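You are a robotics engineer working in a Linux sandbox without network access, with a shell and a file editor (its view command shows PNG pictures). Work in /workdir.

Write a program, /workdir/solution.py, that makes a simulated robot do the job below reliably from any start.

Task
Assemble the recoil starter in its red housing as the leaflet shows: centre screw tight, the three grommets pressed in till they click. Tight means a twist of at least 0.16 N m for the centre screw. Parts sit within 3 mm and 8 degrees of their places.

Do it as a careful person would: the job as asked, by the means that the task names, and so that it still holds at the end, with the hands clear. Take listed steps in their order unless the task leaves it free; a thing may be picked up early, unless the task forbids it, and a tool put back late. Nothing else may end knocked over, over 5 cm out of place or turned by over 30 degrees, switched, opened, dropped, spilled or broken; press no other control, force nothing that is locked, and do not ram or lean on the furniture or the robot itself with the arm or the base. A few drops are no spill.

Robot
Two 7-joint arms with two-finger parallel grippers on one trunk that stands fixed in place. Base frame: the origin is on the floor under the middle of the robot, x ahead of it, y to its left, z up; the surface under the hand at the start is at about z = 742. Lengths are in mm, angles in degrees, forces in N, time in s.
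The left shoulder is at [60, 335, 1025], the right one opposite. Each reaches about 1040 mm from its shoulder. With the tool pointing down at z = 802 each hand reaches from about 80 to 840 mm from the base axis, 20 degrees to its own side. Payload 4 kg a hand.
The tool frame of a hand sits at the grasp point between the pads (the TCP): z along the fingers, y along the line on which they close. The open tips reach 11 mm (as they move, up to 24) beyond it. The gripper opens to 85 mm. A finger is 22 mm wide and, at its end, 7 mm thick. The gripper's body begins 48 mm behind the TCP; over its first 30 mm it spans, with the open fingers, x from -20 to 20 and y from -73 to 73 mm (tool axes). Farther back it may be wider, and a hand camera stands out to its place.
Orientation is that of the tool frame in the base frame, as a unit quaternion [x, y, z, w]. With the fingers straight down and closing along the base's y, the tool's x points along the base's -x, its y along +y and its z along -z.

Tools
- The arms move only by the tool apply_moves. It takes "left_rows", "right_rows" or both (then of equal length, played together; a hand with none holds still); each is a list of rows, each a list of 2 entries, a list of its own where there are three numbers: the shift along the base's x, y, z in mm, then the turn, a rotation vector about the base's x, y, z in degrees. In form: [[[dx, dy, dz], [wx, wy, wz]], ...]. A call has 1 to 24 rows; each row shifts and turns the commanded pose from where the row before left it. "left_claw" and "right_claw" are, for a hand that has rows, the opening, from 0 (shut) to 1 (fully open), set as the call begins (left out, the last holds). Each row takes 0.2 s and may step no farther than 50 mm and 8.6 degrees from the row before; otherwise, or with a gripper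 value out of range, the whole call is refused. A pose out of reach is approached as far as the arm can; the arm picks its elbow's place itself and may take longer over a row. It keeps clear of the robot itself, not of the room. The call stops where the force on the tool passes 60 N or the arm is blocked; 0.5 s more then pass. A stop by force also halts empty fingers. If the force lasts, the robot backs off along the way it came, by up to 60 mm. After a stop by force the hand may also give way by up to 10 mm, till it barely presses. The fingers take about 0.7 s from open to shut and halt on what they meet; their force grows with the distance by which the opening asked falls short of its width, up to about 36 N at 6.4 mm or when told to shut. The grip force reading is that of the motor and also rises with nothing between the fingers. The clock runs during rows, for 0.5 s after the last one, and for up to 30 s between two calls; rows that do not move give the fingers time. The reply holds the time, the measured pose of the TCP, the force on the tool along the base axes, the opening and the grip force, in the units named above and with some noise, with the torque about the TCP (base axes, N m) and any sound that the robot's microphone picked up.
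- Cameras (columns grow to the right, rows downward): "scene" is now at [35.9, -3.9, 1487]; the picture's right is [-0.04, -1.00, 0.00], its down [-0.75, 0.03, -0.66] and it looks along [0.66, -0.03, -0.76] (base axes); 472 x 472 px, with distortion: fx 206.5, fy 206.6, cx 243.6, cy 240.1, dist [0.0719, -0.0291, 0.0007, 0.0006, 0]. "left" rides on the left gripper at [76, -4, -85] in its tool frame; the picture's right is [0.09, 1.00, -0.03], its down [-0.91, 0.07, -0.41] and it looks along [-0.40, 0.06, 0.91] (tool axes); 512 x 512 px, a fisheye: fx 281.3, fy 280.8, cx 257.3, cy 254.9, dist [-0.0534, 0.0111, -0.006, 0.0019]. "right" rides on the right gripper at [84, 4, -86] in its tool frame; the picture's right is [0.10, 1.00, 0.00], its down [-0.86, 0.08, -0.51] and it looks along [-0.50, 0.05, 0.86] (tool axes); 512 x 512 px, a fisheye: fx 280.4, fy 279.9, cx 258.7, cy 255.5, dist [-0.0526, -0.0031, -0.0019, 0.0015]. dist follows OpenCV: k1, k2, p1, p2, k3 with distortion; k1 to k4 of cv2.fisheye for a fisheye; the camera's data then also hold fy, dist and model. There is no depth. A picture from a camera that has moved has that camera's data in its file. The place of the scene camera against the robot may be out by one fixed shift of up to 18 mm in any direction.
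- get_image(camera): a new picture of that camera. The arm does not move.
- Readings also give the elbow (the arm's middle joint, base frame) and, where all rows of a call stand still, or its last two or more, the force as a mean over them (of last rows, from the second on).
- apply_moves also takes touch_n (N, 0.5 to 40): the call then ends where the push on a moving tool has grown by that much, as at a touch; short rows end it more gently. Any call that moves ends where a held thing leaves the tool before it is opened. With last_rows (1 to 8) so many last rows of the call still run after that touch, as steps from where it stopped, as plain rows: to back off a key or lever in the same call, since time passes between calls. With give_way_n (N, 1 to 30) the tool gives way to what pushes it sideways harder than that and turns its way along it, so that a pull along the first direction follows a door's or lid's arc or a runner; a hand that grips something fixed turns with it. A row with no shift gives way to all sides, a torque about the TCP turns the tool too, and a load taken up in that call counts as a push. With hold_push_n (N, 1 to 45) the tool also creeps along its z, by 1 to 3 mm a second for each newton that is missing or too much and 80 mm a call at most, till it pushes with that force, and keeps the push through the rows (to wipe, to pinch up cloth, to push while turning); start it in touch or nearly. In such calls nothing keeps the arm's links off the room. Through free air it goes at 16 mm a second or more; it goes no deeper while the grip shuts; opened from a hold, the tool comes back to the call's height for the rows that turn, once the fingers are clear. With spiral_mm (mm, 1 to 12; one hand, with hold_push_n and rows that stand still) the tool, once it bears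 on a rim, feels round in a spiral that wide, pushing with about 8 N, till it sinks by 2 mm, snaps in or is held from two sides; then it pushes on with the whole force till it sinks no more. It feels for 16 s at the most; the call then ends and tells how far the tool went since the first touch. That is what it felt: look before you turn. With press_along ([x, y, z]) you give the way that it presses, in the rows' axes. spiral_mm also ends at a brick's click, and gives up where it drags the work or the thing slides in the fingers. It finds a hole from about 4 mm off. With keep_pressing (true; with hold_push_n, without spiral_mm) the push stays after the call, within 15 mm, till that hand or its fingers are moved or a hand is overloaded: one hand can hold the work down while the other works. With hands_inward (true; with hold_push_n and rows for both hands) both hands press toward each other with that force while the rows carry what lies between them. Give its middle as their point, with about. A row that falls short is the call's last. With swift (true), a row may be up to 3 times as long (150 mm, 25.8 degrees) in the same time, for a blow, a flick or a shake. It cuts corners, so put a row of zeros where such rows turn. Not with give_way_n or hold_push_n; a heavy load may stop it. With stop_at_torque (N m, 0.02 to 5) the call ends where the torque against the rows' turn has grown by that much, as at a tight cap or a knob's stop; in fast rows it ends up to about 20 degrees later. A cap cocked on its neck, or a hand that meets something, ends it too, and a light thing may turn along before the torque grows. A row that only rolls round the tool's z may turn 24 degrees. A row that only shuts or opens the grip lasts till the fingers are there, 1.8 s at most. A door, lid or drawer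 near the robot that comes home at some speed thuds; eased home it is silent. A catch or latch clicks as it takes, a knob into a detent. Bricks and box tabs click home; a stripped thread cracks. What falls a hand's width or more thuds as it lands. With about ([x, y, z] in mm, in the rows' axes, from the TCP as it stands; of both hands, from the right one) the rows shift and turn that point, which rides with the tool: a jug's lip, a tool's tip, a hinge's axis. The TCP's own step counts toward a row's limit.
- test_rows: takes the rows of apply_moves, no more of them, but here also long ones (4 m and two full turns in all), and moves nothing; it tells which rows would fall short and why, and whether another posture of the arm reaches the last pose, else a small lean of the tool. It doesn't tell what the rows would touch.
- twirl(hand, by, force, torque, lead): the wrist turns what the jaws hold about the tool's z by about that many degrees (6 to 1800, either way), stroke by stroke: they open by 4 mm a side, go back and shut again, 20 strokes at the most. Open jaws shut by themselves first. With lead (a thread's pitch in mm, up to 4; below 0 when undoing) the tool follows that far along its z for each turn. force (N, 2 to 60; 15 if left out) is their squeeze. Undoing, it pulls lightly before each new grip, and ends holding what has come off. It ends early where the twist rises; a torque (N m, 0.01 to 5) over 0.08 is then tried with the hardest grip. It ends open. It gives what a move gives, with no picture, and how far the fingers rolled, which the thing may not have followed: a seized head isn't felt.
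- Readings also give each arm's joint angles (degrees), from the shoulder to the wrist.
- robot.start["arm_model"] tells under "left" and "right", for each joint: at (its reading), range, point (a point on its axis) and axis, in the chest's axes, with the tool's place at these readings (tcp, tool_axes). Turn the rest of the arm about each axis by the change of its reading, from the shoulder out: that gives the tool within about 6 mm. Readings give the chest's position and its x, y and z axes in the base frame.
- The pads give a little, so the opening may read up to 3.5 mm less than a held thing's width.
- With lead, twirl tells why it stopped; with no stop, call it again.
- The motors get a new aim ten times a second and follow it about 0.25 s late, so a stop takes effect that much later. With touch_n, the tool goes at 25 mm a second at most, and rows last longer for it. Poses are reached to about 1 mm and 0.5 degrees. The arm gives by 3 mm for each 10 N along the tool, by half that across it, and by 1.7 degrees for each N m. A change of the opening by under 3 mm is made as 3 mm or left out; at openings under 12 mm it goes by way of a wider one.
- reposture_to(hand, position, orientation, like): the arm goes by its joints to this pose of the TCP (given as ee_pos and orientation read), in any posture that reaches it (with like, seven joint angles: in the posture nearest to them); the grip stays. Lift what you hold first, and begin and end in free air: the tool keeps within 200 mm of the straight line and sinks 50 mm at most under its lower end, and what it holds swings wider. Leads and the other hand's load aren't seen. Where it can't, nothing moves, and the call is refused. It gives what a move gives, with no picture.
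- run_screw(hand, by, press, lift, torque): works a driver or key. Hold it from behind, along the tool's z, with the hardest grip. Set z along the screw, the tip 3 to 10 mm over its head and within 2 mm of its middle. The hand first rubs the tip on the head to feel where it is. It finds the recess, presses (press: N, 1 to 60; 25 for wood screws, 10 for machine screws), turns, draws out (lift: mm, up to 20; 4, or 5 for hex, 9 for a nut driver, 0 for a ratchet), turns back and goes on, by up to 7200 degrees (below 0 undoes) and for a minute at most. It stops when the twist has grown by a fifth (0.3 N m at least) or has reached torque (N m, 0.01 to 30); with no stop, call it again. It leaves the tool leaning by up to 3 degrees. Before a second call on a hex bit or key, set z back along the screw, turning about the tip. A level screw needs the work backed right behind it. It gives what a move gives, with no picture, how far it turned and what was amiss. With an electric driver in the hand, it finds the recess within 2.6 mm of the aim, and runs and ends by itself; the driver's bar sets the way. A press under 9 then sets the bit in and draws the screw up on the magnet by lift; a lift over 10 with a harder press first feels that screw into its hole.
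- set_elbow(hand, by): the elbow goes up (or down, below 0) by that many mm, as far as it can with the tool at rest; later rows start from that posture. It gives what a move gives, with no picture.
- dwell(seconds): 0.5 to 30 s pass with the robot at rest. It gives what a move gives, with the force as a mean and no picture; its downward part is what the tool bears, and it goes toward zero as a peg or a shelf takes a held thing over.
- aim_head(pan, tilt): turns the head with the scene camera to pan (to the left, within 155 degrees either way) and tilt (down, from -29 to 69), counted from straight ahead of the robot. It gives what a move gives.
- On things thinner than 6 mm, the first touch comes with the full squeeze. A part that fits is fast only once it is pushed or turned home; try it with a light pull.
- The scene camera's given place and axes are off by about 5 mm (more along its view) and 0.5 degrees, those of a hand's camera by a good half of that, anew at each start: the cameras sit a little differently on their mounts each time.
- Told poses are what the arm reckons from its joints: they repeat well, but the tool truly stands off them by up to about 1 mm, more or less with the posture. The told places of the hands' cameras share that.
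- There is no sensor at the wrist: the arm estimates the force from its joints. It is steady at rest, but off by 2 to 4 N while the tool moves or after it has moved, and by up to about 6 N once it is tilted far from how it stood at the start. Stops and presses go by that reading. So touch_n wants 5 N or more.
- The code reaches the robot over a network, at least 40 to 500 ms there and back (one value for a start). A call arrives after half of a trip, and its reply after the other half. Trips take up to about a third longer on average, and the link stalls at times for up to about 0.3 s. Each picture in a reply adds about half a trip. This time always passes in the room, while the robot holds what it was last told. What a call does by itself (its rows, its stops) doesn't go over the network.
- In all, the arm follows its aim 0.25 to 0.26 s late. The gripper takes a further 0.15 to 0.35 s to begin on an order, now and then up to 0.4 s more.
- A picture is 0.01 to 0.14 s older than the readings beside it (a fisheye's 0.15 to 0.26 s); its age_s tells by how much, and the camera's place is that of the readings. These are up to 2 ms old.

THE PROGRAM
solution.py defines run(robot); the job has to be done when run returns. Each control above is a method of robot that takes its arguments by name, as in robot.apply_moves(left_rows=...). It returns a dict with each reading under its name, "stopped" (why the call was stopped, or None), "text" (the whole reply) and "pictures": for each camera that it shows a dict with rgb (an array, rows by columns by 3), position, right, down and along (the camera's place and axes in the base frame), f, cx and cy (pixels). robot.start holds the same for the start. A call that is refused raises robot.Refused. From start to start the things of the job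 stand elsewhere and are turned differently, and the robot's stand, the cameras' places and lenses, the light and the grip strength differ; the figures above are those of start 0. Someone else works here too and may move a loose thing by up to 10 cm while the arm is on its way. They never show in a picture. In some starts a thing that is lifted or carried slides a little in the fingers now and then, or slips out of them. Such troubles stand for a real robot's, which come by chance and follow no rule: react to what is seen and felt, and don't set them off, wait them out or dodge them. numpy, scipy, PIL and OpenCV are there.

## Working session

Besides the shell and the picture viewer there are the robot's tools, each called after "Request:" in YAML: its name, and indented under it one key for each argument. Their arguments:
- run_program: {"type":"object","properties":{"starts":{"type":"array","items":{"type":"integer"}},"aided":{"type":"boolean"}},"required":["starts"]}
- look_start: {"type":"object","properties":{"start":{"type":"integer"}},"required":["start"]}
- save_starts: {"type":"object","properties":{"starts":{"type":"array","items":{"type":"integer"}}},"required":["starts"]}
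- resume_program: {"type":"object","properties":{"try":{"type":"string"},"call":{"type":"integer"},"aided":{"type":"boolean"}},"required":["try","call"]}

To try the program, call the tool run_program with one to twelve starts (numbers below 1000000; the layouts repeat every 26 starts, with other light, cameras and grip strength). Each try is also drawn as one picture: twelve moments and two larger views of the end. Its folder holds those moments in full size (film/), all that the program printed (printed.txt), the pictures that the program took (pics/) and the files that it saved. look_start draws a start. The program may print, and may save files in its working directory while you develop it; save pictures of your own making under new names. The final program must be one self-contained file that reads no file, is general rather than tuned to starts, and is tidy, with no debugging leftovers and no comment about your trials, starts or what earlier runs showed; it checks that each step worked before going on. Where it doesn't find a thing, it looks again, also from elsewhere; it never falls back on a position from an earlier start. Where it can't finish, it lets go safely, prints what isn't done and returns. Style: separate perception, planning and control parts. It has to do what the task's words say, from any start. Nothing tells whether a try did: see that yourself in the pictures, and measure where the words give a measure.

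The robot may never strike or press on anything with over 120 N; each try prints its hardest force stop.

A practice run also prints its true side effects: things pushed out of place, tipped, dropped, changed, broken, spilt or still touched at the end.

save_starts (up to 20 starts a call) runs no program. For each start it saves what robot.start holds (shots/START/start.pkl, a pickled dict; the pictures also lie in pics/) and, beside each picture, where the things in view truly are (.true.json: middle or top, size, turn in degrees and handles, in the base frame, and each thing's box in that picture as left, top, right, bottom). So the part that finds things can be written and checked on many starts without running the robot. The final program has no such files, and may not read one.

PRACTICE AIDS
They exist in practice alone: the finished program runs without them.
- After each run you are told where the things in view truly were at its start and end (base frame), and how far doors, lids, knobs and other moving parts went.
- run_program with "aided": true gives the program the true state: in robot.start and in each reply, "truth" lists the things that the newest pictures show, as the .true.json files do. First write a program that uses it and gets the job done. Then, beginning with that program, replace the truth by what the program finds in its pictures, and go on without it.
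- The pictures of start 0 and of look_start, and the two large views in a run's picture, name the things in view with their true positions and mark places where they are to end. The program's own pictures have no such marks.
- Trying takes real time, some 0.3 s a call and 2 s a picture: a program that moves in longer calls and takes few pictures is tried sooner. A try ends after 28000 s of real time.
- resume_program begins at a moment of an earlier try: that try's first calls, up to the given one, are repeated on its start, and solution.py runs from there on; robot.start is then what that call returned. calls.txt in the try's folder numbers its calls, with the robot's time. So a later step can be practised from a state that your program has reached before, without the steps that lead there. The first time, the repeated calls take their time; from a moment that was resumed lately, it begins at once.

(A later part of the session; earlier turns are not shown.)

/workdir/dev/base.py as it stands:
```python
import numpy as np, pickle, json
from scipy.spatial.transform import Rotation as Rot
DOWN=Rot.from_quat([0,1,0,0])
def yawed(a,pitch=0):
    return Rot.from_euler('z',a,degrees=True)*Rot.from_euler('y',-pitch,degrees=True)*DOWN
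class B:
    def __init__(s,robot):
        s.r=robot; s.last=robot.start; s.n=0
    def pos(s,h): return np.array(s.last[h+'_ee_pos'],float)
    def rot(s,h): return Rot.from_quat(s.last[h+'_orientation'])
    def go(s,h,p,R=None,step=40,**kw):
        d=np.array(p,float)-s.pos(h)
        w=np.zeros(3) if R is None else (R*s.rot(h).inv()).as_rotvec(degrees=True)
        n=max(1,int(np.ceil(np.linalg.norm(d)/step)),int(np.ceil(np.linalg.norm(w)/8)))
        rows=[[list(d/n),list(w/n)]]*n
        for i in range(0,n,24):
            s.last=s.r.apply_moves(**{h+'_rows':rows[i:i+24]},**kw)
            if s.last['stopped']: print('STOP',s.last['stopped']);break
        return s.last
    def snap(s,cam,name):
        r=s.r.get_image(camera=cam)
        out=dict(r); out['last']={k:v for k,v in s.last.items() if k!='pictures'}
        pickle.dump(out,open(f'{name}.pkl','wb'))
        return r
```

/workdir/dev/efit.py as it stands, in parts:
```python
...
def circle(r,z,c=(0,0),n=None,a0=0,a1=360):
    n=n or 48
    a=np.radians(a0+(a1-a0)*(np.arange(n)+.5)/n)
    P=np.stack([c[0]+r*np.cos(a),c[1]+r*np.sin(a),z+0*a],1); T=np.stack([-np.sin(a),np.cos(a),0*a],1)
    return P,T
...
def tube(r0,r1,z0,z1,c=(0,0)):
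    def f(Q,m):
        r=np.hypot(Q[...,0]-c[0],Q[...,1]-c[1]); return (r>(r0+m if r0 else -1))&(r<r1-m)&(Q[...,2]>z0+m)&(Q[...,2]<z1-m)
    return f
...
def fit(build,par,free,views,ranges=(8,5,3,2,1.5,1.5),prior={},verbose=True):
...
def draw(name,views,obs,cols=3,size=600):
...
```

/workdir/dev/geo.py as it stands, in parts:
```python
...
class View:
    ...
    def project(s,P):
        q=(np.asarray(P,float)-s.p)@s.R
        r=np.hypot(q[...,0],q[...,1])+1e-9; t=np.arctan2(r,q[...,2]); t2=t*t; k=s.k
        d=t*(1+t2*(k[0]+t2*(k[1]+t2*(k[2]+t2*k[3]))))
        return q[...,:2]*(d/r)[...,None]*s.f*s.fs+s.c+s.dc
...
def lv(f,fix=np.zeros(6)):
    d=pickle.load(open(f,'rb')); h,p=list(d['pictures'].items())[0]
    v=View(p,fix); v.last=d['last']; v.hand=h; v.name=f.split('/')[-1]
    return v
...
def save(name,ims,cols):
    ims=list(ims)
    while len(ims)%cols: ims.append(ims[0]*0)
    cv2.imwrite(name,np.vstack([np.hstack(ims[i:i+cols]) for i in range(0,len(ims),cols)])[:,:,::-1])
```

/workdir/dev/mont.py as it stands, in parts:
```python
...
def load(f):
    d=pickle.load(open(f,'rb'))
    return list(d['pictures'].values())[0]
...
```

View /workdir/pics/a.png

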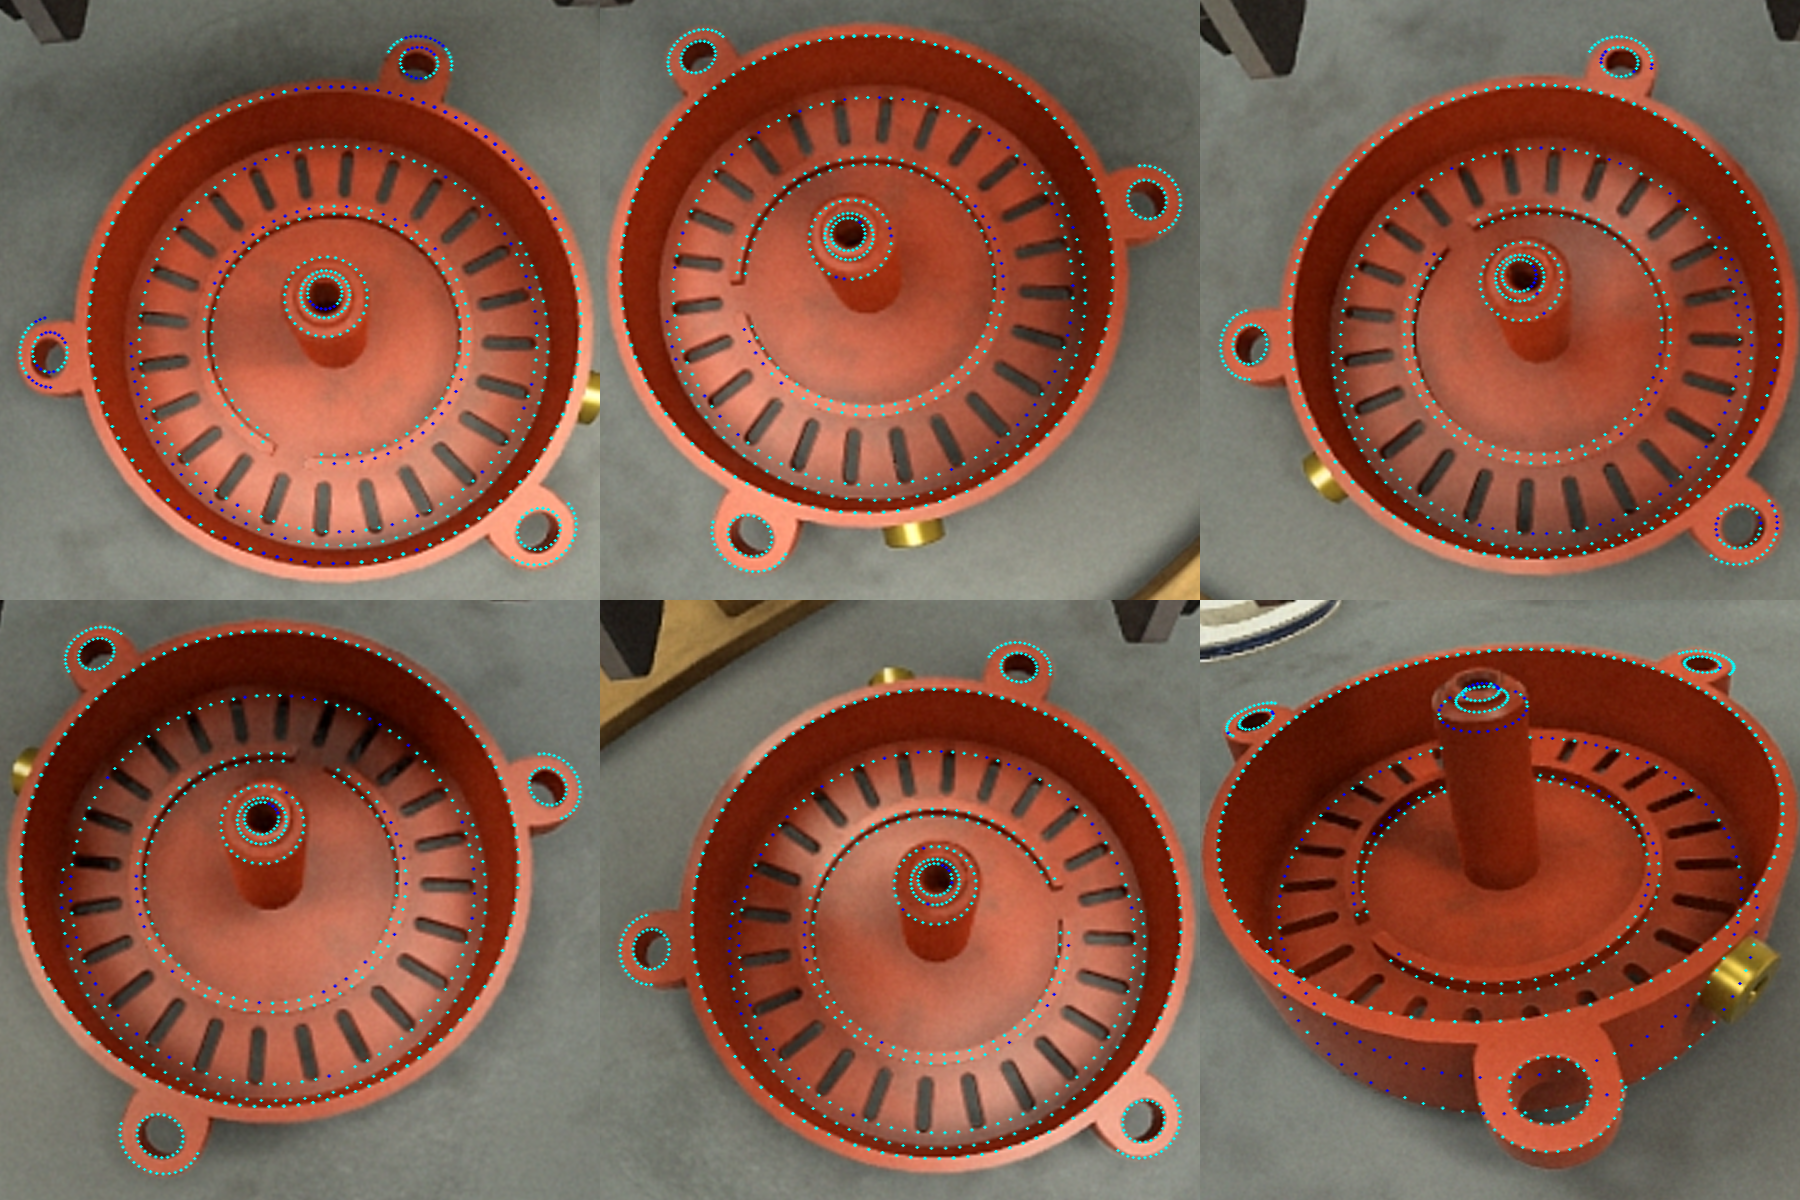

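```bash
cd /workdir/dev && cat > m1.py <<'E'
from efit import *
R='../runs/005_start53/'
def housing(p):
    E=[circle(p['Ro'],p['H'],n=120),circle(p['Ri'],p['H'],n=120)]
    S=[tube(p['Ri'],p['Ro'],0,p['H']),tube(0,7.2,0,42),tube(0,p['Ro'],0,2)]
    for a in (90,210,330):
        c=p['Re']*np.array([np.cos(np.radians(a)),np.sin(np.radians(a))])
        E+=[circle(p['eh'],p['H'],c,24),circle(p['eo'],p['H'],c,20,a-90,a+90)]
    if 'ph' in p:
        E+=[circle(p['ph'],p['pz'],n=24),circle(p['pr'],p['pz2'],n=32),circle(p['br'],p['bz'],n=32),circle(p['sr'],p['sz'],n=60,a0=-80,a1=260),circle(p['Ri']-.05,p['fz'],n=100)]
    return E,S
if __name__=='__main__':
    views=[lv(R+f'housing_{k}.pkl') for k in (0,60,120,180,240,'side30')]
    for v in views: print(v.name,v.last['left_ee_pos'],v.last['left_orientation'],v.last['left_joint angles'],v.last['stopped'])
    par=dict(x=533.7,y=54.5,z=739,yaw=-113.3,Ro=54.5,Ri=51.5,H=28,Re=61.4,eh=4.4,eo=7.7,**{f'c{i}':0 for i in range(9)}); par['c1']=3
    C=[f'c{i}' for i in range(6)]
    par,obs=fit(housing,par,['x','y','z','yaw']+C[:2],views[1:5],(8,5,3))
    par.update(ph=2.9,pz=44.5,pr=7.5,pz2=42.5,br=4.5,bz=44.5,sr=29.7,sz=5,fz=3)
    for v in views:
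        p,obs=fit(housing,par,['x','y','z','yaw','tx','ty'],[v],(8,5,3,2,1.5))
    G=['x','y','z','yaw','Ro','Ri','Re','eh','eo','ph','pz','pr','pz2','br','bz','sr','sz','fz']
    par,obs=fit(housing,par,G+C,views[1:5],(5,3,2,2,1.5,1.5),prior={'c2':(0,1)})
    draw('../pics/a.png',views[1:5],obs)
E
time python3 m1.py
```

```text
housing_0.pkl [585.6, 53.7, 813.8] [0.003, 1.0, -0.002, -0.002] [8.5, 58.3, -41.8, 69.7, 38.3, 65.6, 128.6] None
housing_60.pkl [562.2, 91.0, 815.0] [-0.504, 0.864, 0.001, 0.002] [9.9, 50.4, -29.1, 79.8, 27.0, 56.6, 74.5] None
housing_120.pkl [516.9, 92.3, 814.2] [0.866, -0.5, 0.0, 0.0] [18.9, 43.5, -14.0, 89.7, 12.9, 48.5, 22.3] None
housing_180.pkl [496.2, 53.5, 813.8] [1.0, -0.003, 0.001, 0.001] [33.6, 42.3, 2.3, 90.1, -2.1, 47.4, -30.2] None
housing_240.pkl [518.0, 13.9, 813.2] [0.866, 0.501, 0.0, 0.001] [44.7, 47.3, 18.5, 81.2, -16.9, 54.0, -82.0] None
housing_side30.pkl [557.2, 62.9, 807.0] [-0.248, 0.921, 0.08, 0.288] [39.9, 47.6, -9.4, 95.8, 62.0, 47.5, 56.0] None
med 0.268 {'x': 533.92, 'y': 54.59, 'z': 737.88, 'yaw': -113.77, 'c0': 2.6, 'c1': 2.68}Traceback (most recent call last):
  File "/workdir/dev/m1.py", line 20, in <module>
    p,obs=fit(housing,par,['x','y','z','yaw','tx','ty'],[v],(8,5,3,2,1.5))
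          ~~~^^^^^^^^^^^^^^^^^^^^^^^^^^^^^^^^^^^^^^^^^^^^^^^^^^^^^^^^^^^^^
  File "/workdir/dev/efit.py", line 59, in fit
    x0=np.array([par[k] for k in free],float)
                 ~~~^^^
KeyError: 'tx'

real	0m0.569s
user	0m0.714s
sys	0m0.051s
```

```bash
cd /workdir && cat dev/base.py > solution.py; cat >> solution.py <<'E'
def u(a): return np.array([np.cos(np.radians(a)),np.sin(np.radians(a)),0])
Z=[[0,0,0],[0,0,0]]
def run(robot):
    b=B(robot)
    T={t['name']:t for t in robot.start['truth']}
    z0=T['red starter housing']['foot_top_z'][0]
    def pr(tag):
        r=b.last; print(tag,r['time'],r['left_ee_pos'],r['left_orientation'],r['left_contact_force'],r['left_wrist_torque'],r['left_width'],r['stopped'])
    def still(n,**kw):
        b.last=robot.apply_moves(left_rows=[Z]*n,**kw); pr(f'  still{n}')
    b.go('right',[350,-420,1050])
    pr('start')
    for k in range(3):
        b.last=robot.apply_moves(left_rows=[[[10,-10,-10],[0,0,0]]]*4); pr('mv40'); 
        if k: still(1); still(1); still(5)
    b.last=robot.apply_moves(left_rows=[[[0,0,0],[0,0,8]]]*5); pr('rot40'); still(1); still(1); still(5)
    for k in range(4):
        b.last=robot.apply_moves(left_rows=[[[.25,0,0],[0,0,0]]]); pr('mv.25')
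    still(5)
    c=np.array([534,54.5,z0]); k=0
    for yaw,pitch,off,hh in ((0,0,45,75),(60,0,45,75),(120,0,45,75),(180,0,45,75),(240,0,45,75),(120,0,45,75),(0,0,45,75),(0,0,0,75),(0,0,90,75),(0,0,45,150),(30,20,30,75),(30,35,20,70),(30,-15,20,85)):
        t=c+u(yaw)*off+[0,0,hh]
        b.go('left',t,yawed(yaw,pitch)); print('target',t.round(1)); pr('go'); still(5)
        r=b.snap('left',f'housing{k}'); k+=1
    b.go('left',[430,260,z0+70],yawed(0,0))
    for o in (1,.66,.3,0.12):
        still(3,left_claw=o)
        b.last=robot.apply_moves(left_rows=[[[0,0,-20],[0,0,0]]]*2); pr('low')
        b.last=robot.apply_moves(left_rows=[[[0,0,-1],[0,0,0]]]*24,touch_n=8); pr('touch'); print(b.last['text'][-400:]); still(3); still(3)
        for k in range(4):
            b.last=robot.apply_moves(left_rows=[[[0,0,-1],[0,0,0]],Z,Z,Z]); pr('down')
        for k in range(4):
            b.last=robot.apply_moves(left_rows=[[[0,0,2],[0,0,0]],Z,Z,Z]); pr('up')
        b.go('left',[430,260,z0+70],yawed(0,0)); pr('back')
E
```

```text
(no output)
```

Request:
run_program:
  starts: [53]
  aided: true

```text
start 53: the program ran to its end; ended at 174 s after 115 calls; force stops 0; side effects: none; picture: runs/006_start53/film.png
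truly, at the start (base frame, mm): red starter housing middle [540.0, 53.0, 762.0], turned -114.0 degrees; spring cassette middle [534.0, 364.0, 745.0], turned -40.0 degrees; starter shim middle [590.0, -65.0, 756.0], turned -86.0 degrees; white rope pulley middle [619.0, 250.0, 752.0], turned -99.0 degrees; black pawl middle [681.0, -50.0, 753.0], turned 9.0 degrees; black pawl middle [638.0, -84.0, 753.0], turned -15.0 degrees; friction spring middle [609.0, -111.0, 753.0], turned -121.0 degrees; gold friction plate middle [489.0, 195.0, 744.0], turned -75.0 degrees; centre screw middle [676.0, -101.0, 757.0], turned -84.0 degrees; rubber grommet middle [523.0, -65.0, 758.0], turned -87.0 degrees; rubber grommet middle [509.0, -123.0, 757.0], turned -107.0 degrees; rubber grommet middle [542.0, -141.0, 757.0], turned -82.0 degrees; new filter middle [492.0, 475.0, 764.0], turned -56.0 degrees; scrap tray middle [657.0, 447.0, 755.0], turned -80.0 degrees; cross screwdriver middle [726.0, 45.0, 754.0], turned -74.0 degrees; orange ring nut middle [619.0, -321.0, 750.0], turned -37.0 degrees
truly, at the end (base frame, mm): red starter housing middle [540.0, 53.0, 762.0], turned -114.0 degrees; spring cassette middle [534.0, 364.0, 745.0], turned -40.0 degrees; starter shim middle [590.0, -65.0, 756.0], turned -86.0 degrees; white rope pulley middle [619.0, 250.0, 752.0], turned -99.0 degrees; black pawl middle [681.0, -50.0, 753.0], turned 9.0 degrees; black pawl middle [638.0, -84.0, 753.0], turned -15.0 degrees; friction spring middle [609.0, -111.0, 753.0], turned -121.0 degrees; gold friction plate middle [489.0, 195.0, 744.0], turned -75.0 degrees; centre screw middle [676.0, -101.0, 757.0], turned -84.0 degrees; rubber grommet middle [523.0, -65.0, 758.0], turned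 -87.0 degrees; rubber grommet middle [509.0, -123.0, 757.0], turned -107.0 degrees; rubber grommet middle [542.0, -141.0, 757.0], turned -82.0 degrees; new filter middle [492.0, 475.0, 764.0], turned -56.0 degrees; scrap tray middle [657.0, 447.0, 755.0], turned -80.0 degrees; iron impeller middle [507.0, -420.0, 753.0], turned -41.0 degrees; cream diffuser middle [496.0, -566.0, 765.0], turned -31.0 degrees
, 0.0] 25.2 None
up 146.9 [430.6, 260.0, 763.0] [-0.003, 1.0, -0.003, 0.0] [-0.3, 1.8, 0.9] [-0.26, 0.11, -0.02] 25.2 None
up 148.5 [430.6, 259.8, 765.0] [-0.003, 1.0, -0.003, 0.0] [-1.5, 2.0, -0.2] [-0.22, -0.13, -0.12] 25.2 None
up 150.1 [430.3, 259.8, 766.2] [-0.003, 1.0, -0.003, 0.0] [-1.0, 1.7, -0.2] [-0.18, 0.0, -0.12] 25.2 None
back 151.3 [429.7, 260.0, 809.9] [0.002, 1.0, 0.001, 0.001] [0.0, 1.2, -0.4] [-0.13, 0.19, 0.1] 25.2 None
  still3 153.5 [429.7, 260.3, 809.6] [0.002, 1.0, 0.001, 0.0] [-0.1, 1.1, 0.1] [-0.12, 0.13, 0.09] 10.4 None
low 154.7 [429.5, 260.2, 769.1] [0.002, 1.0, 0.002, 0.0] [-1.7, 1.2, -1.6] [-0.04, -0.09, 0.02] 10.4 None
touch 157.6 [430.1, 259.9, 763.2] [0.001, 1.0, 0.002, 0.0] [-0.8, 0.6, -0.5] [-0.02, -0.05, 0.18] 10.4 stopped in row 11 (left hand): the force on the tool changed by as much as was asked; the commanded pose now lies on the row's line, as far along as the tool got
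3, 174.7]
right_elbow: [44.0, -455.0, 1426.1]
left joints allow a turn about the tool's z of: [70.0, -360.0]
chest position: [-0.0, -0.0, 1024.8]
chest axes: [[1.0, 0.0, 0.0], [0.0, 1.0, 0.0], [0.0, 0.0, 1.0]]
head pan, tilt: [19.1, 64.2]
stopped in row 11 (left hand): the force on the tool changed by as much as was asked; the commanded pose now lies on the row's line, as far along as the tool got
  still3 158.9 [430.2, 260.0, 763.2] [0.002, 1.0, 0.002, 0.001] [-1.0, 0.5, -0.9] [-0.02, -0.06, 0.18] 10.4 None
  still3 160.3 [430.2, 260.0, 763.2] [0.002, 1.0, 0.002, 0.001] [-0.9, 0.6, -0.9] [-0.02, -0.03, 0.18] 10.4 None
down 161.8 [430.2, 259.9, 763.2] [0.002, 1.0, 0.002, 0.0] [-1.2, 0.7, 1.6] [-0.04, 0.0, 0.19] 10.4 None
down 163.3 [430.2, 259.9, 763.2] [0.002, 1.0, 0.002, 0.0] [-1.7, 0.9, 4.2] [-0.04, 0.05, 0.18] 10.4 None
down 164.9 [430.2, 259.9, 763.2] [0.002, 1.0, 0.002, 0.0] [-2.2, 1.1, 6.7] [-0.07, 0.08, 0.18] 10.4 None
down 166.4 [430.2, 259.9, 763.2] [0.002, 1.0, 0.002, 0.0] [-2.6, 1.5, 9.4] [-0.07, 0.07, 0.2] 10.4 None
up 167.9 [430.2, 259.9, 763.2] [0.002, 1.0, 0.002, 0.0] [-1.6, 1.0, 4.3] [-0.05, 0.05, 0.18] 10.4 None
up 169.5 [430.2, 259.9, 763.2] [0.001, 1.0, 0.002, 0.001] [-0.8, 0.7, -0.9] [-0.04, -0.03, 0.18] 10.4 None
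up 171.0 [429.9, 259.8, 765.4] [0.001, 1.0, 0.002, 0.001] [-1.5, 1.6, -1.1] [-0.19, -0.08, 0.2] 10.4 None
up 172.5 [430.1, 259.8, 767.4] [0.002, 1.0, 0.002, 0.001] [-1.0, 1.3, -0.5] [-0.11, -0.03, 0.07] 10.4 None
back 173.7 [429.4, 260.5, 809.4] [-0.002, 1.0, 0.0, -0.001] [-0.5, 1.1, -2.3] [-0.17, 0.13, -0.03] 10.4 None
```

```bash
cd /workdir; grep -v -e '^chest' -e '^head' -e '^right_elbow' -e '^left joints' -e '^stopped' runs/006_start53/printed.txt | cut -c1-125 | sed 's/ None//' | head -92
```

```text
start 2.6 [542.4, 273.9, 1000.2] [-0.004, 1.0, -0.003, -0.002] [-0.2, 0.9, 0.0] [-0.17, 0.05, 0.08] 85.2
mv40 4.1 [582.3, 233.6, 960.1] [-0.003, 1.0, -0.001, -0.003] [-0.4, 1.2, -1.0] [-0.04, 0.12, 0.03] 85.2
mv40 5.6 [622.0, 193.6, 920.3] [-0.003, 1.0, -0.001, -0.003] [-1.2, 1.5, -0.6] [-0.05, 0.07, 0.02] 85.2
  still1 6.5 [621.9, 193.6, 920.3] [-0.004, 1.0, -0.002, -0.002] [-1.0, 1.8, -0.7] [-0.13, 0.08, 0.0] 85.2
  still1 7.5 [621.9, 193.6, 920.3] [-0.004, 1.0, -0.002, -0.002] [-1.1, 1.9, -0.6] [-0.15, 0.06, -0.01] 85.2
  still5 9.2 [621.9, 193.6, 920.3] [-0.004, 1.0, -0.002, -0.002] [-1.1, 1.9, -0.7] [-0.15, 0.07, 0.0] 85.2
mv40 10.7 [662.0, 153.2, 880.0] [-0.003, 1.0, -0.001, -0.003] [-0.3, 0.6, 0.2] [0.02, -0.09, 0.04] 85.2
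  still1 11.6 [662.2, 153.5, 880.2] [-0.003, 1.0, -0.001, -0.002] [-0.4, 0.5, 0.3] [0.04, -0.11, 0.07] 85.2
  still1 12.5 [662.2, 153.6, 880.2] [-0.003, 1.0, -0.001, -0.002] [-0.4, 0.5, 0.4] [0.02, -0.11, 0.04] 85.2
  still5 14.2 [662.2, 153.6, 880.2] [-0.003, 1.0, -0.001, -0.002] [-0.5, 0.4, 0.3] [0.03, -0.12, 0.06] 85.2
rot40 16.0 [662.5, 153.6, 880.4] [-0.345, 0.938, -0.003, -0.001] [-1.1, 0.5, -0.5] [0.0, -0.18, 0.06] 85.2
  still1 16.9 [662.4, 153.5, 880.2] [-0.344, 0.939, -0.003, -0.001] [-1.0, 0.4, -0.5] [0.01, -0.15, 0.06] 85.2
  still1 17.8 [662.4, 153.6, 880.2] [-0.344, 0.939, -0.003, -0.001] [-1.1, 0.5, -0.4] [0.02, -0.17, 0.06] 85.2
  still5 19.6 [662.4, 153.6, 880.2] [-0.344, 0.939, -0.003, -0.001] [-1.0, 0.4, -0.4] [0.03, -0.15, 0.06] 85.2
mv.25 20.5 [662.4, 153.6, 880.2] [-0.344, 0.939, -0.003, -0.001] [-1.1, 0.5, -0.4] [-0.01, -0.16, 0.07] 85.2
mv.25 21.5 [662.4, 153.5, 880.2] [-0.344, 0.939, -0.003, -0.001] [-1.1, 0.5, -0.5] [0.01, -0.17, 0.05] 85.2
mv.25 22.4 [662.4, 153.6, 880.2] [-0.344, 0.939, -0.003, -0.001] [-1.0, 0.5, -0.5] [0.01, -0.15, 0.07] 85.2
mv.25 23.3 [662.8, 153.9, 879.9] [-0.344, 0.939, -0.003, -0.001] [-1.5, -0.8, -0.3] [0.27, -0.24, -0.02] 85.2
  still5 25.1 [662.9, 153.9, 880.2] [-0.344, 0.939, -0.003, -0.001] [-1.5, -0.7, -0.1] [0.26, -0.21, 0.0] 85.2
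target [579.   54.5 814. ]
go 27.0 [578.8, 54.2, 814.2] [0.0, 1.0, 0.001, 0.001] [-1.7, 0.0, -0.3] [0.16, -0.08, 0.01] 85.2
  still5 28.7 [578.7, 54.3, 814.7] [-0.002, 1.0, 0.0, 0.0] [-1.7, -0.3, 0.0] [0.19, -0.07, -0.01] 85.2
target [556.5  93.5 814. ]
go 31.3 [556.8, 93.2, 813.6] [-0.501, 0.865, 0.0, 0.001] [-0.2, 1.3, -1.1] [-0.14, 0.11, 0.02] 85.2
  still5 33.0 [556.7, 93.2, 813.6] [-0.5, 0.866, 0.0, 0.001] [0.0, 1.6, -0.9] [-0.13, 0.15, 0.04] 85.2
target [511.5  93.5 814. ]
go 35.9 [510.6, 93.5, 813.9] [0.865, -0.501, 0.0, 0.001] [-0.3, 0.4, -0.2] [0.11, -0.01, 0.1] 85.2
  still5 37.6 [510.5, 93.6, 813.8] [0.865, -0.501, 0.0, 0.001] [-0.3, 0.4, -0.5] [0.15, 0.02, 0.08] 85.2
target [489.   54.5 814. ]
go 40.3 [489.2, 54.2, 813.3] [1.0, 0.001, -0.001, 0.001] [1.3, 1.5, -0.9] [-0.07, 0.39, 0.04] 85.2
  still5 42.0 [489.3, 54.2, 813.5] [1.0, -0.001, -0.001, 0.001] [1.3, 1.3, -1.0] [-0.04, 0.39, -0.01] 85.2
target [511.5  15.5 814. ]
go 44.7 [511.4, 15.9, 814.7] [0.866, 0.5, 0.0, -0.004] [-2.2, 0.8, 0.3] [-0.07, -0.09, 0.14] 85.2
  still5 46.4 [511.4, 15.9, 814.7] [0.866, 0.5, 0.0, -0.002] [-1.5, -0.3, -0.5] [0.09, -0.02, 0.12] 85.2
target [511.5  93.5 814. ]
go 50.9 [511.9, 93.0, 814.6] [0.865, -0.502, -0.001, 0.0] [-0.4, -0.4, -1.1] [0.24, 0.14, 0.01] 85.2
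  still5 52.6 [511.9, 92.8, 814.7] [0.866, -0.5, -0.002, -0.001] [-0.5, -0.4, -1.1] [0.24, 0.13, -0.02] 85.2
target [579.   54.5 814. ]
go 56.6 [579.3, 54.0, 814.0] [-0.001, 1.0, -0.001, -0.002] [-1.6, 2.1, -1.9] [-0.2, -0.06, 0.02] 85.2
  still5 58.3 [579.2, 54.1, 814.2] [-0.002, 1.0, -0.001, -0.001] [-1.6, 2.2, -1.7] [-0.24, -0.05, 0.03] 85.2
target [534.   54.5 814. ]
go 59.8 [533.7, 54.8, 814.1] [0.002, 1.0, 0.001, 0.0] [0.3, -0.3, -1.1] [0.09, 0.21, -0.06] 85.2
  still5 61.6 [533.8, 54.5, 813.8] [0.002, 1.0, 0.001, -0.002] [0.4, -0.7, -0.9] [0.1, 0.2, -0.07] 85.2
target [624.   54.5 814. ]
go 63.5 [624.5, 53.9, 813.5] [-0.002, 1.0, 0.001, 0.0] [-1.9, -1.0, -2.5] [0.25, -0.12, 0.08] 85.2
  still5 65.2 [624.3, 54.0, 814.7] [-0.002, 1.0, 0.001, 0.001] [-2.1, -1.1, -2.3] [0.32, -0.11, 0.1] 85.2
target [579.   54.5 889. ]
go 67.0 [579.2, 54.3, 888.9] [0.003, 1.0, -0.002, 0.001] [-2.2, 1.3, -2.3] [-0.2, -0.16, -0.05] 85.2
  still5 68.7 [579.2, 54.7, 889.1] [0.003, 1.0, -0.002, 0.0] [-2.3, 1.1, -2.6] [-0.18, -0.19, -0.05] 85.2
target [560.   69.5 814. ]
go 70.8 [560.3, 70.3, 813.6] [-0.259, 0.95, 0.048, 0.168] [-0.9, -1.1, -1.1] [0.29, -0.04, 0.06] 85.2
  still5 72.5 [560.0, 69.5, 813.8] [-0.258, 0.95, 0.047, 0.168] [-1.3, -0.2, -1.3] [0.11, -0.04, -0.09] 85.2
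target [551.3  64.5 809. ]
go 74.1 [551.9, 64.9, 809.1] [-0.247, 0.922, 0.077, 0.288] [-1.3, 1.5, -1.9] [-0.07, -0.11, -0.23] 85.2
  still5 75.8 [551.7, 64.6, 808.9] [-0.247, 0.922, 0.077, 0.289] [-1.7, 1.2, -1.4] [-0.01, -0.2, -0.16] 85.2
target [551.3  64.5 824. ]
go 78.3 [550.6, 64.4, 825.2] [-0.254, 0.958, -0.034, -0.125] [-1.2, -0.6, -2.2] [0.13, 0.1, -0.01] 85.2
  still5 80.0 [550.9, 64.7, 824.5] [-0.255, 0.958, -0.034, -0.125] [-1.2, -0.6, -1.9] [0.17, 0.04, 0.07] 85.2
  still3 83.6 [430.1, 260.0, 808.8] [0.001, 1.0, 0.002, 0.0] [-1.1, 0.0, -1.7] [0.08, -0.13, 0.05] 85.2
low 84.7 [429.7, 259.9, 768.7] [0.001, 1.0, 0.002, 0.0] [0.7, 0.6, -1.8] [-0.09, 0.3, 0.02] 85.2
touch 90.2 [430.1, 259.7, 750.0] [0.001, 1.0, 0.002, 0.0] [-0.4, 0.8, -0.6] [-0.05, 0.15, 0.03] 85.2 stopped in row 24 (left 
3, 174.7]
  still3 91.5 [430.1, 259.7, 750.1] [0.001, 1.0, 0.002, 0.001] [-0.9, 0.8, -0.9] [-0.02, 0.14, 0.01] 85.2
  still3 92.8 [430.1, 259.7, 750.1] [0.001, 1.0, 0.002, 0.001] [-0.9, 0.7, -1.0] [-0.02, 0.13, 0.03] 85.2
down 94.4 [430.2, 259.7, 749.9] [0.001, 1.0, 0.001, 0.001] [-0.9, 1.1, 1.0] [-0.08, 0.16, -0.01] 85.2
down 95.9 [430.2, 259.7, 749.9] [0.001, 1.0, 0.001, 0.0] [-1.3, 1.3, 3.8] [-0.13, 0.23, 0.02] 85.6
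down 97.4 [430.2, 259.7, 749.9] [0.001, 1.0, 0.001, 0.0] [-1.9, 1.5, 6.3] [-0.1, 0.24, 0.01] 85.6
down 99.0 [430.2, 259.6, 749.9] [0.001, 1.0, 0.001, 0.0] [-2.3, 1.6, 8.9] [-0.12, 0.25, 0.0] 85.6
up 100.5 [430.2, 259.7, 749.9] [0.001, 1.0, 0.001, 0.0] [-1.5, 1.3, 4.2] [-0.12, 0.22, -0.01] 85.6
up 102.1 [430.1, 259.6, 750.0] [0.001, 1.0, 0.001, 0.0] [-0.5, 0.0, -1.6] [0.05, 0.12, 0.05] 85.2
up 103.6 [430.2, 260.0, 751.9] [0.001, 1.0, 0.001, 0.0] [-0.8, -0.6, -1.0] [0.16, 0.12, -0.04] 85.2
up 105.1 [430.2, 260.0, 753.7] [0.001, 1.0, 0.001, 0.0] [-0.7, 0.2, -1.6] [0.02, -0.05, -0.09] 85.2
back 106.2 [430.1, 260.7, 808.9] [0.001, 1.0, 0.0, 0.0] [-0.9, -0.5, -2.6] [0.16, -0.01, -0.06] 85.2
  still3 108.2 [429.2, 260.3, 808.4] [0.001, 1.0, 0.0, 0.0] [-1.0, -0.4, -2.8] [0.23, -0.1, 0.0] 56.4
low 109.3 [429.6, 260.1, 768.3] [0.001, 1.0, 0.001, -0.001] [-1.1, 0.8, -1.4] [-0.07, -0.08, 0.0] 56.4
touch 113.0 [430.3, 260.4, 758.6] [0.001, 1.0, 0.001, 0.0] [0.0, 2.2, -0.2] [-0.32, 0.05, 0.07] 56.4 stopped in row 15 (left 
3, 174.7]
  still3 114.3 [430.3, 260.4, 758.6] [0.001, 1.0, 0.001, 0.0] [-0.2, 2.0, -0.6] [-0.3, 0.05, 0.07] 56.4
  still3 115.6 [430.3, 260.4, 758.6] [0.001, 1.0, 0.001, 0.0] [-0.3, 2.0, -0.5] [-0.31, 0.03, 0.04] 56.4
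down 117.1 [430.3, 260.4, 758.6] [0.001, 1.0, 0.001, 0.0] [-0.5, 2.2, 1.8] [-0.3, 0.08, 0.07] 56.4
down 118.6 [430.3, 260.4, 758.5] [0.001, 1.0, 0.001, 0.0] [-1.0, 2.3, 4.2] [-0.29, 0.12, 0.06] 56.4
down 120.1 [430.3, 260.3, 758.5] [0.001, 1.0, 0.001, 0.0] [-1.4, 2.3, 6.7] [-0.29, 0.13, 0.07] 56.8
down 121.7 [430.3, 260.1, 758.4] [0.001, 1.0, 0.002, 0.0] [-1.8, 2.4, 8.9] [-0.25, 0.15, 0.06] 57.2
up 123.2 [430.3, 260.3, 758.5] [0.001, 1.0, 0.001, 0.0] [-1.2, 2.5, 4.7] [-0.3, 0.1, 0.06] 56.4
up 124.8 [430.3, 260.4, 758.6] [0.001, 1.0, 0.001, 0.0] [0.0, 2.1, -0.7] [-0.29, 0.06, 0.06] 56.4
up 126.3 [429.9, 260.3, 759.9] [0.001, 1.0, 0.001, 0.0] [-0.5, 1.7, -1.2] [-0.31, -0.01, 0.01] 56.4
up 127.9 [429.9, 260.1, 762.0] [0.001, 1.0, 0.001, 0.0] [0.1, 1.4, -1.6] [-0.22, 0.1, 0.04] 56.4
back 129.1 [429.9, 260.1, 809.7] [0.001, 1.0, 0.0, 0.001] [-0.3, 0.2, -2.1] [0.03, 0.09, 0.06] 56.4
  still3 130.8 [429.9, 260.0, 809.5] [-0.003, 1.0, 0.0, 0.0] [-0.6, 0.0, -1.7] [0.02, 0.02, 0.03] 25.2
low 132.0 [430.0, 259.5, 769.2] [-0.004, 1.0, -0.003, 0.0] [-0.2, 0.9, -0.5] [0.08, 0.14, 0.05] 25.2
touch 134.9 [430.6, 259.7, 763.0] [-0.004, 1.0, -0.003, 0.0] [-0.3, 1.5, 1.3] [-0.21, 0.12, -0.02] 25.2 stopped in row 11 (le
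3, 174.7]
```

```bash
cd /workdir/dev && cat > m2.py <<'E'
from m1 import *
R='../runs/006_start53/'
views=[lv(R+f'housing{k}.pkl') for k in range(13)]
par=dict(x=533.7,y=54.5,z=739,yaw=-113.3,tx=0,ty=0,Ro=54.5,Ri=51.5,H=28,Re=61.4,eh=4.4,eo=7.7,**{f'c{i}':0 for i in range(9)}); par['c1']=3;par['c0']=2.5
C=[f'c{i}' for i in range(6)]
par,obs=fit(housing,par,['x','y','z','yaw']+C[:2],views,(8,5,3))
par.update(ph=2.9,pz=44.5,pr=7.5,pz2=42.5,br=4.5,bz=44.5,sr=29.7,sz=5,fz=3)
G=['x','y','z','yaw','Ro','Ri','Re','eh','eo','ph','pz','pr','pz2','br','bz','sr','sz','fz']
par,obs=fit(housing,par,G+C,views,(5,3,2,2,1.5,1.5))
for v in views:
    p,_=fit(housing,par,['x','y','z','yaw','tx','ty'],[v],(3,2,1.5))
draw('../pics/a.png',[views[i] for i in (0,7,11)],[obs[i] for i in (0,7,11)])
pickle.dump(par,open('h53.pkl','wb'))
par,obs=fit(housing,par,G+C+['c6','c7','c8'],views,(2,1.5,1.5))
E
time python3 m2.py
```

```text
med 0.499 {'x': 534.07, 'y': 55.42, 'z': 738.21, 'yaw': -113.57, 'c0': 2.6, 'c1': 3.52}
med 0.234 {'x': 533.75, 'y': 55.69, 'z': 739.89, 'yaw': -113.56, 'Ro': 53.05, 'Ri': 50.05, 'Re': 59.79, 'eh': 4.25, 'eo': 7.49, 'ph': 3.26, 'pz': 45.37, 'pr': 6.73, 'pz2': 43.4, 'br': 3.26, 'bz': 45.37, 'sr': 28.6, 'sz': 8.6, 'fz': 5.02, 'c0': 2.06, 'c1': 3.36, 'c2': 2.05, 'c3': -0.23, 'c4': 0.4, 'c5': 0.19}
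med 0.093 {'x': 533.72, 'y': 55.68, 'z': 739.87, 'yaw': -113.53, 'tx': -0.0, 'ty': 0.07}
med 0.106 {'x': 534.06, 'y': 55.78, 'z': 739.84, 'yaw': -113.56, 'tx': 0.09, 'ty': 0.08}
med 0.092 {'x': 533.67, 'y': 55.6, 'z': 740.17, 'yaw': -113.57, 'tx': -0.04, 'ty': 0.19}
med 0.087 {'x': 533.62, 'y': 54.74, 'z': 740.14, 'yaw': -113.62, 'tx': -0.19, 'ty': 0.19}
med 0.113 {'x': 533.54, 'y': 53.84, 'z': 740.13, 'yaw': -113.71, 'tx': -0.32, 'ty': -0.02}
med 0.086 {'x': 533.72, 'y': 55.69, 'z': 739.82, 'yaw': -113.59, 'tx': -0.02, 'ty': 0.18}
med 0.103 {'x': 533.61, 'y': 55.73, 'z': 739.84, 'yaw': -113.53, 'tx': 0.07, 'ty': 0.06}
med 0.096 {'x': 533.49, 'y': 55.92, 'z': 739.95, 'yaw': -113.57, 'tx': 0.0, 'ty': 0.07}
med 0.091 {'x': 533.8, 'y': 55.79, 'z': 739.65, 'yaw': -113.57, 'tx': 0.1, 'ty': -0.07}
med 0.111 {'x': 533.33, 'y': 55.35, 'z': 740.22, 'yaw': -113.58, 'tx': -0.04, 'ty': -0.02}
med 0.106 {'x': 533.75, 'y': 55.74, 'z': 739.87, 'yaw': -113.42, 'tx': 0.06, 'ty': 0.05}
med 0.135 {'x': 533.88, 'y': 55.64, 'z': 739.96, 'yaw': -113.44, 'tx': 0.09, 'ty': -0.18}
med 0.115 {'x': 534.26, 'y': 55.8, 'z': 740.31, 'yaw': -113.65, 'tx': 0.12, 'ty': 0.12}
med 0.229 {'x': 533.74, 'y': 55.69, 'z': 739.9, 'yaw': -113.58, 'Ro': 53.07, 'Ri': 50.08, 'Re': 59.81, 'eh': 4.25, 'eo': 7.5, 'ph': 3.26, 'pz': 45.44, 'pr': 6.74, 'pz2': 43.53, 'br': 3.26, 'bz': 45.44, 'sr': 28.61, 'sz': 8.62, 'fz': 4.99, 'c0': 2.11, 'c1': 3.48, 'c2': 1.76, 'c3': -0.23, 'c4': 0.81, 'c5': 0.26, 'c6': 0.15, 'c7': 2.04, 'c8': 0.18}
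real	0m5.168s
user	0m8.493s
sys	0m0.171s
```

View /workdir/pics/a.png

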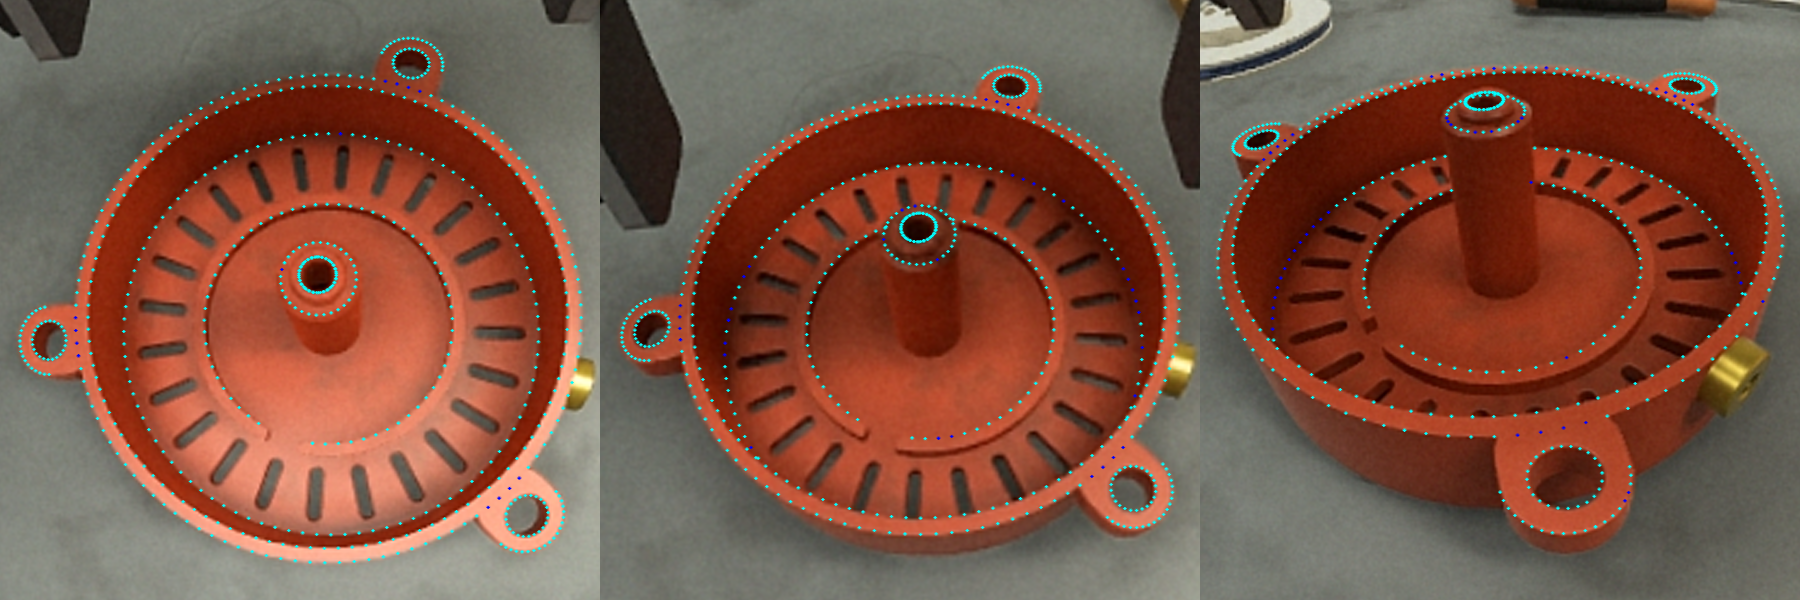

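```bash
cd /workdir/dev && cat > m3.py <<'E'
from efit import *
ims=[]
for s,h in ((53,'left'),(0,'left'),(34,'left')):
    d=pickle.load(open(f'../shots/{s}/start.pkl','rb')); v=View(d['pictures'][h])
    if s==53: v=lv('../runs/005_start53/claw0.6.pkl'); d=v.last
    if s==0: v=lv('../runs/003_start0/plate.pkl'); d=v.last
    if s==34: v=lv('../runs/005_start53/claw0.2.pkl'); d=v.last
    R=Rot.from_quat(d[h+'_orientation']); o=np.array(d[h+'_ee_pos']); w=d[h+'_width']
    for sg in (1,-1):
        c=v.project(R.apply([0,sg*(w/2+5),-4 if w>80 else 3])+o); k=6; size=600
        M=np.array([[-k,0,size/2+k*c[0]],[0,-k,size/2+k*c[1]]])
        im=cv2.warpAffine(v.rgb,M,(size,size),flags=cv2.INTER_CUBIC)
        ims.append((255*(im/255.)**.6).astype(np.uint8))
save('../pics/a.png',[ims[i] for i in (0,2,4,1,3,5)],3)
E
python3 m3.py
```

```text
(no output)
```

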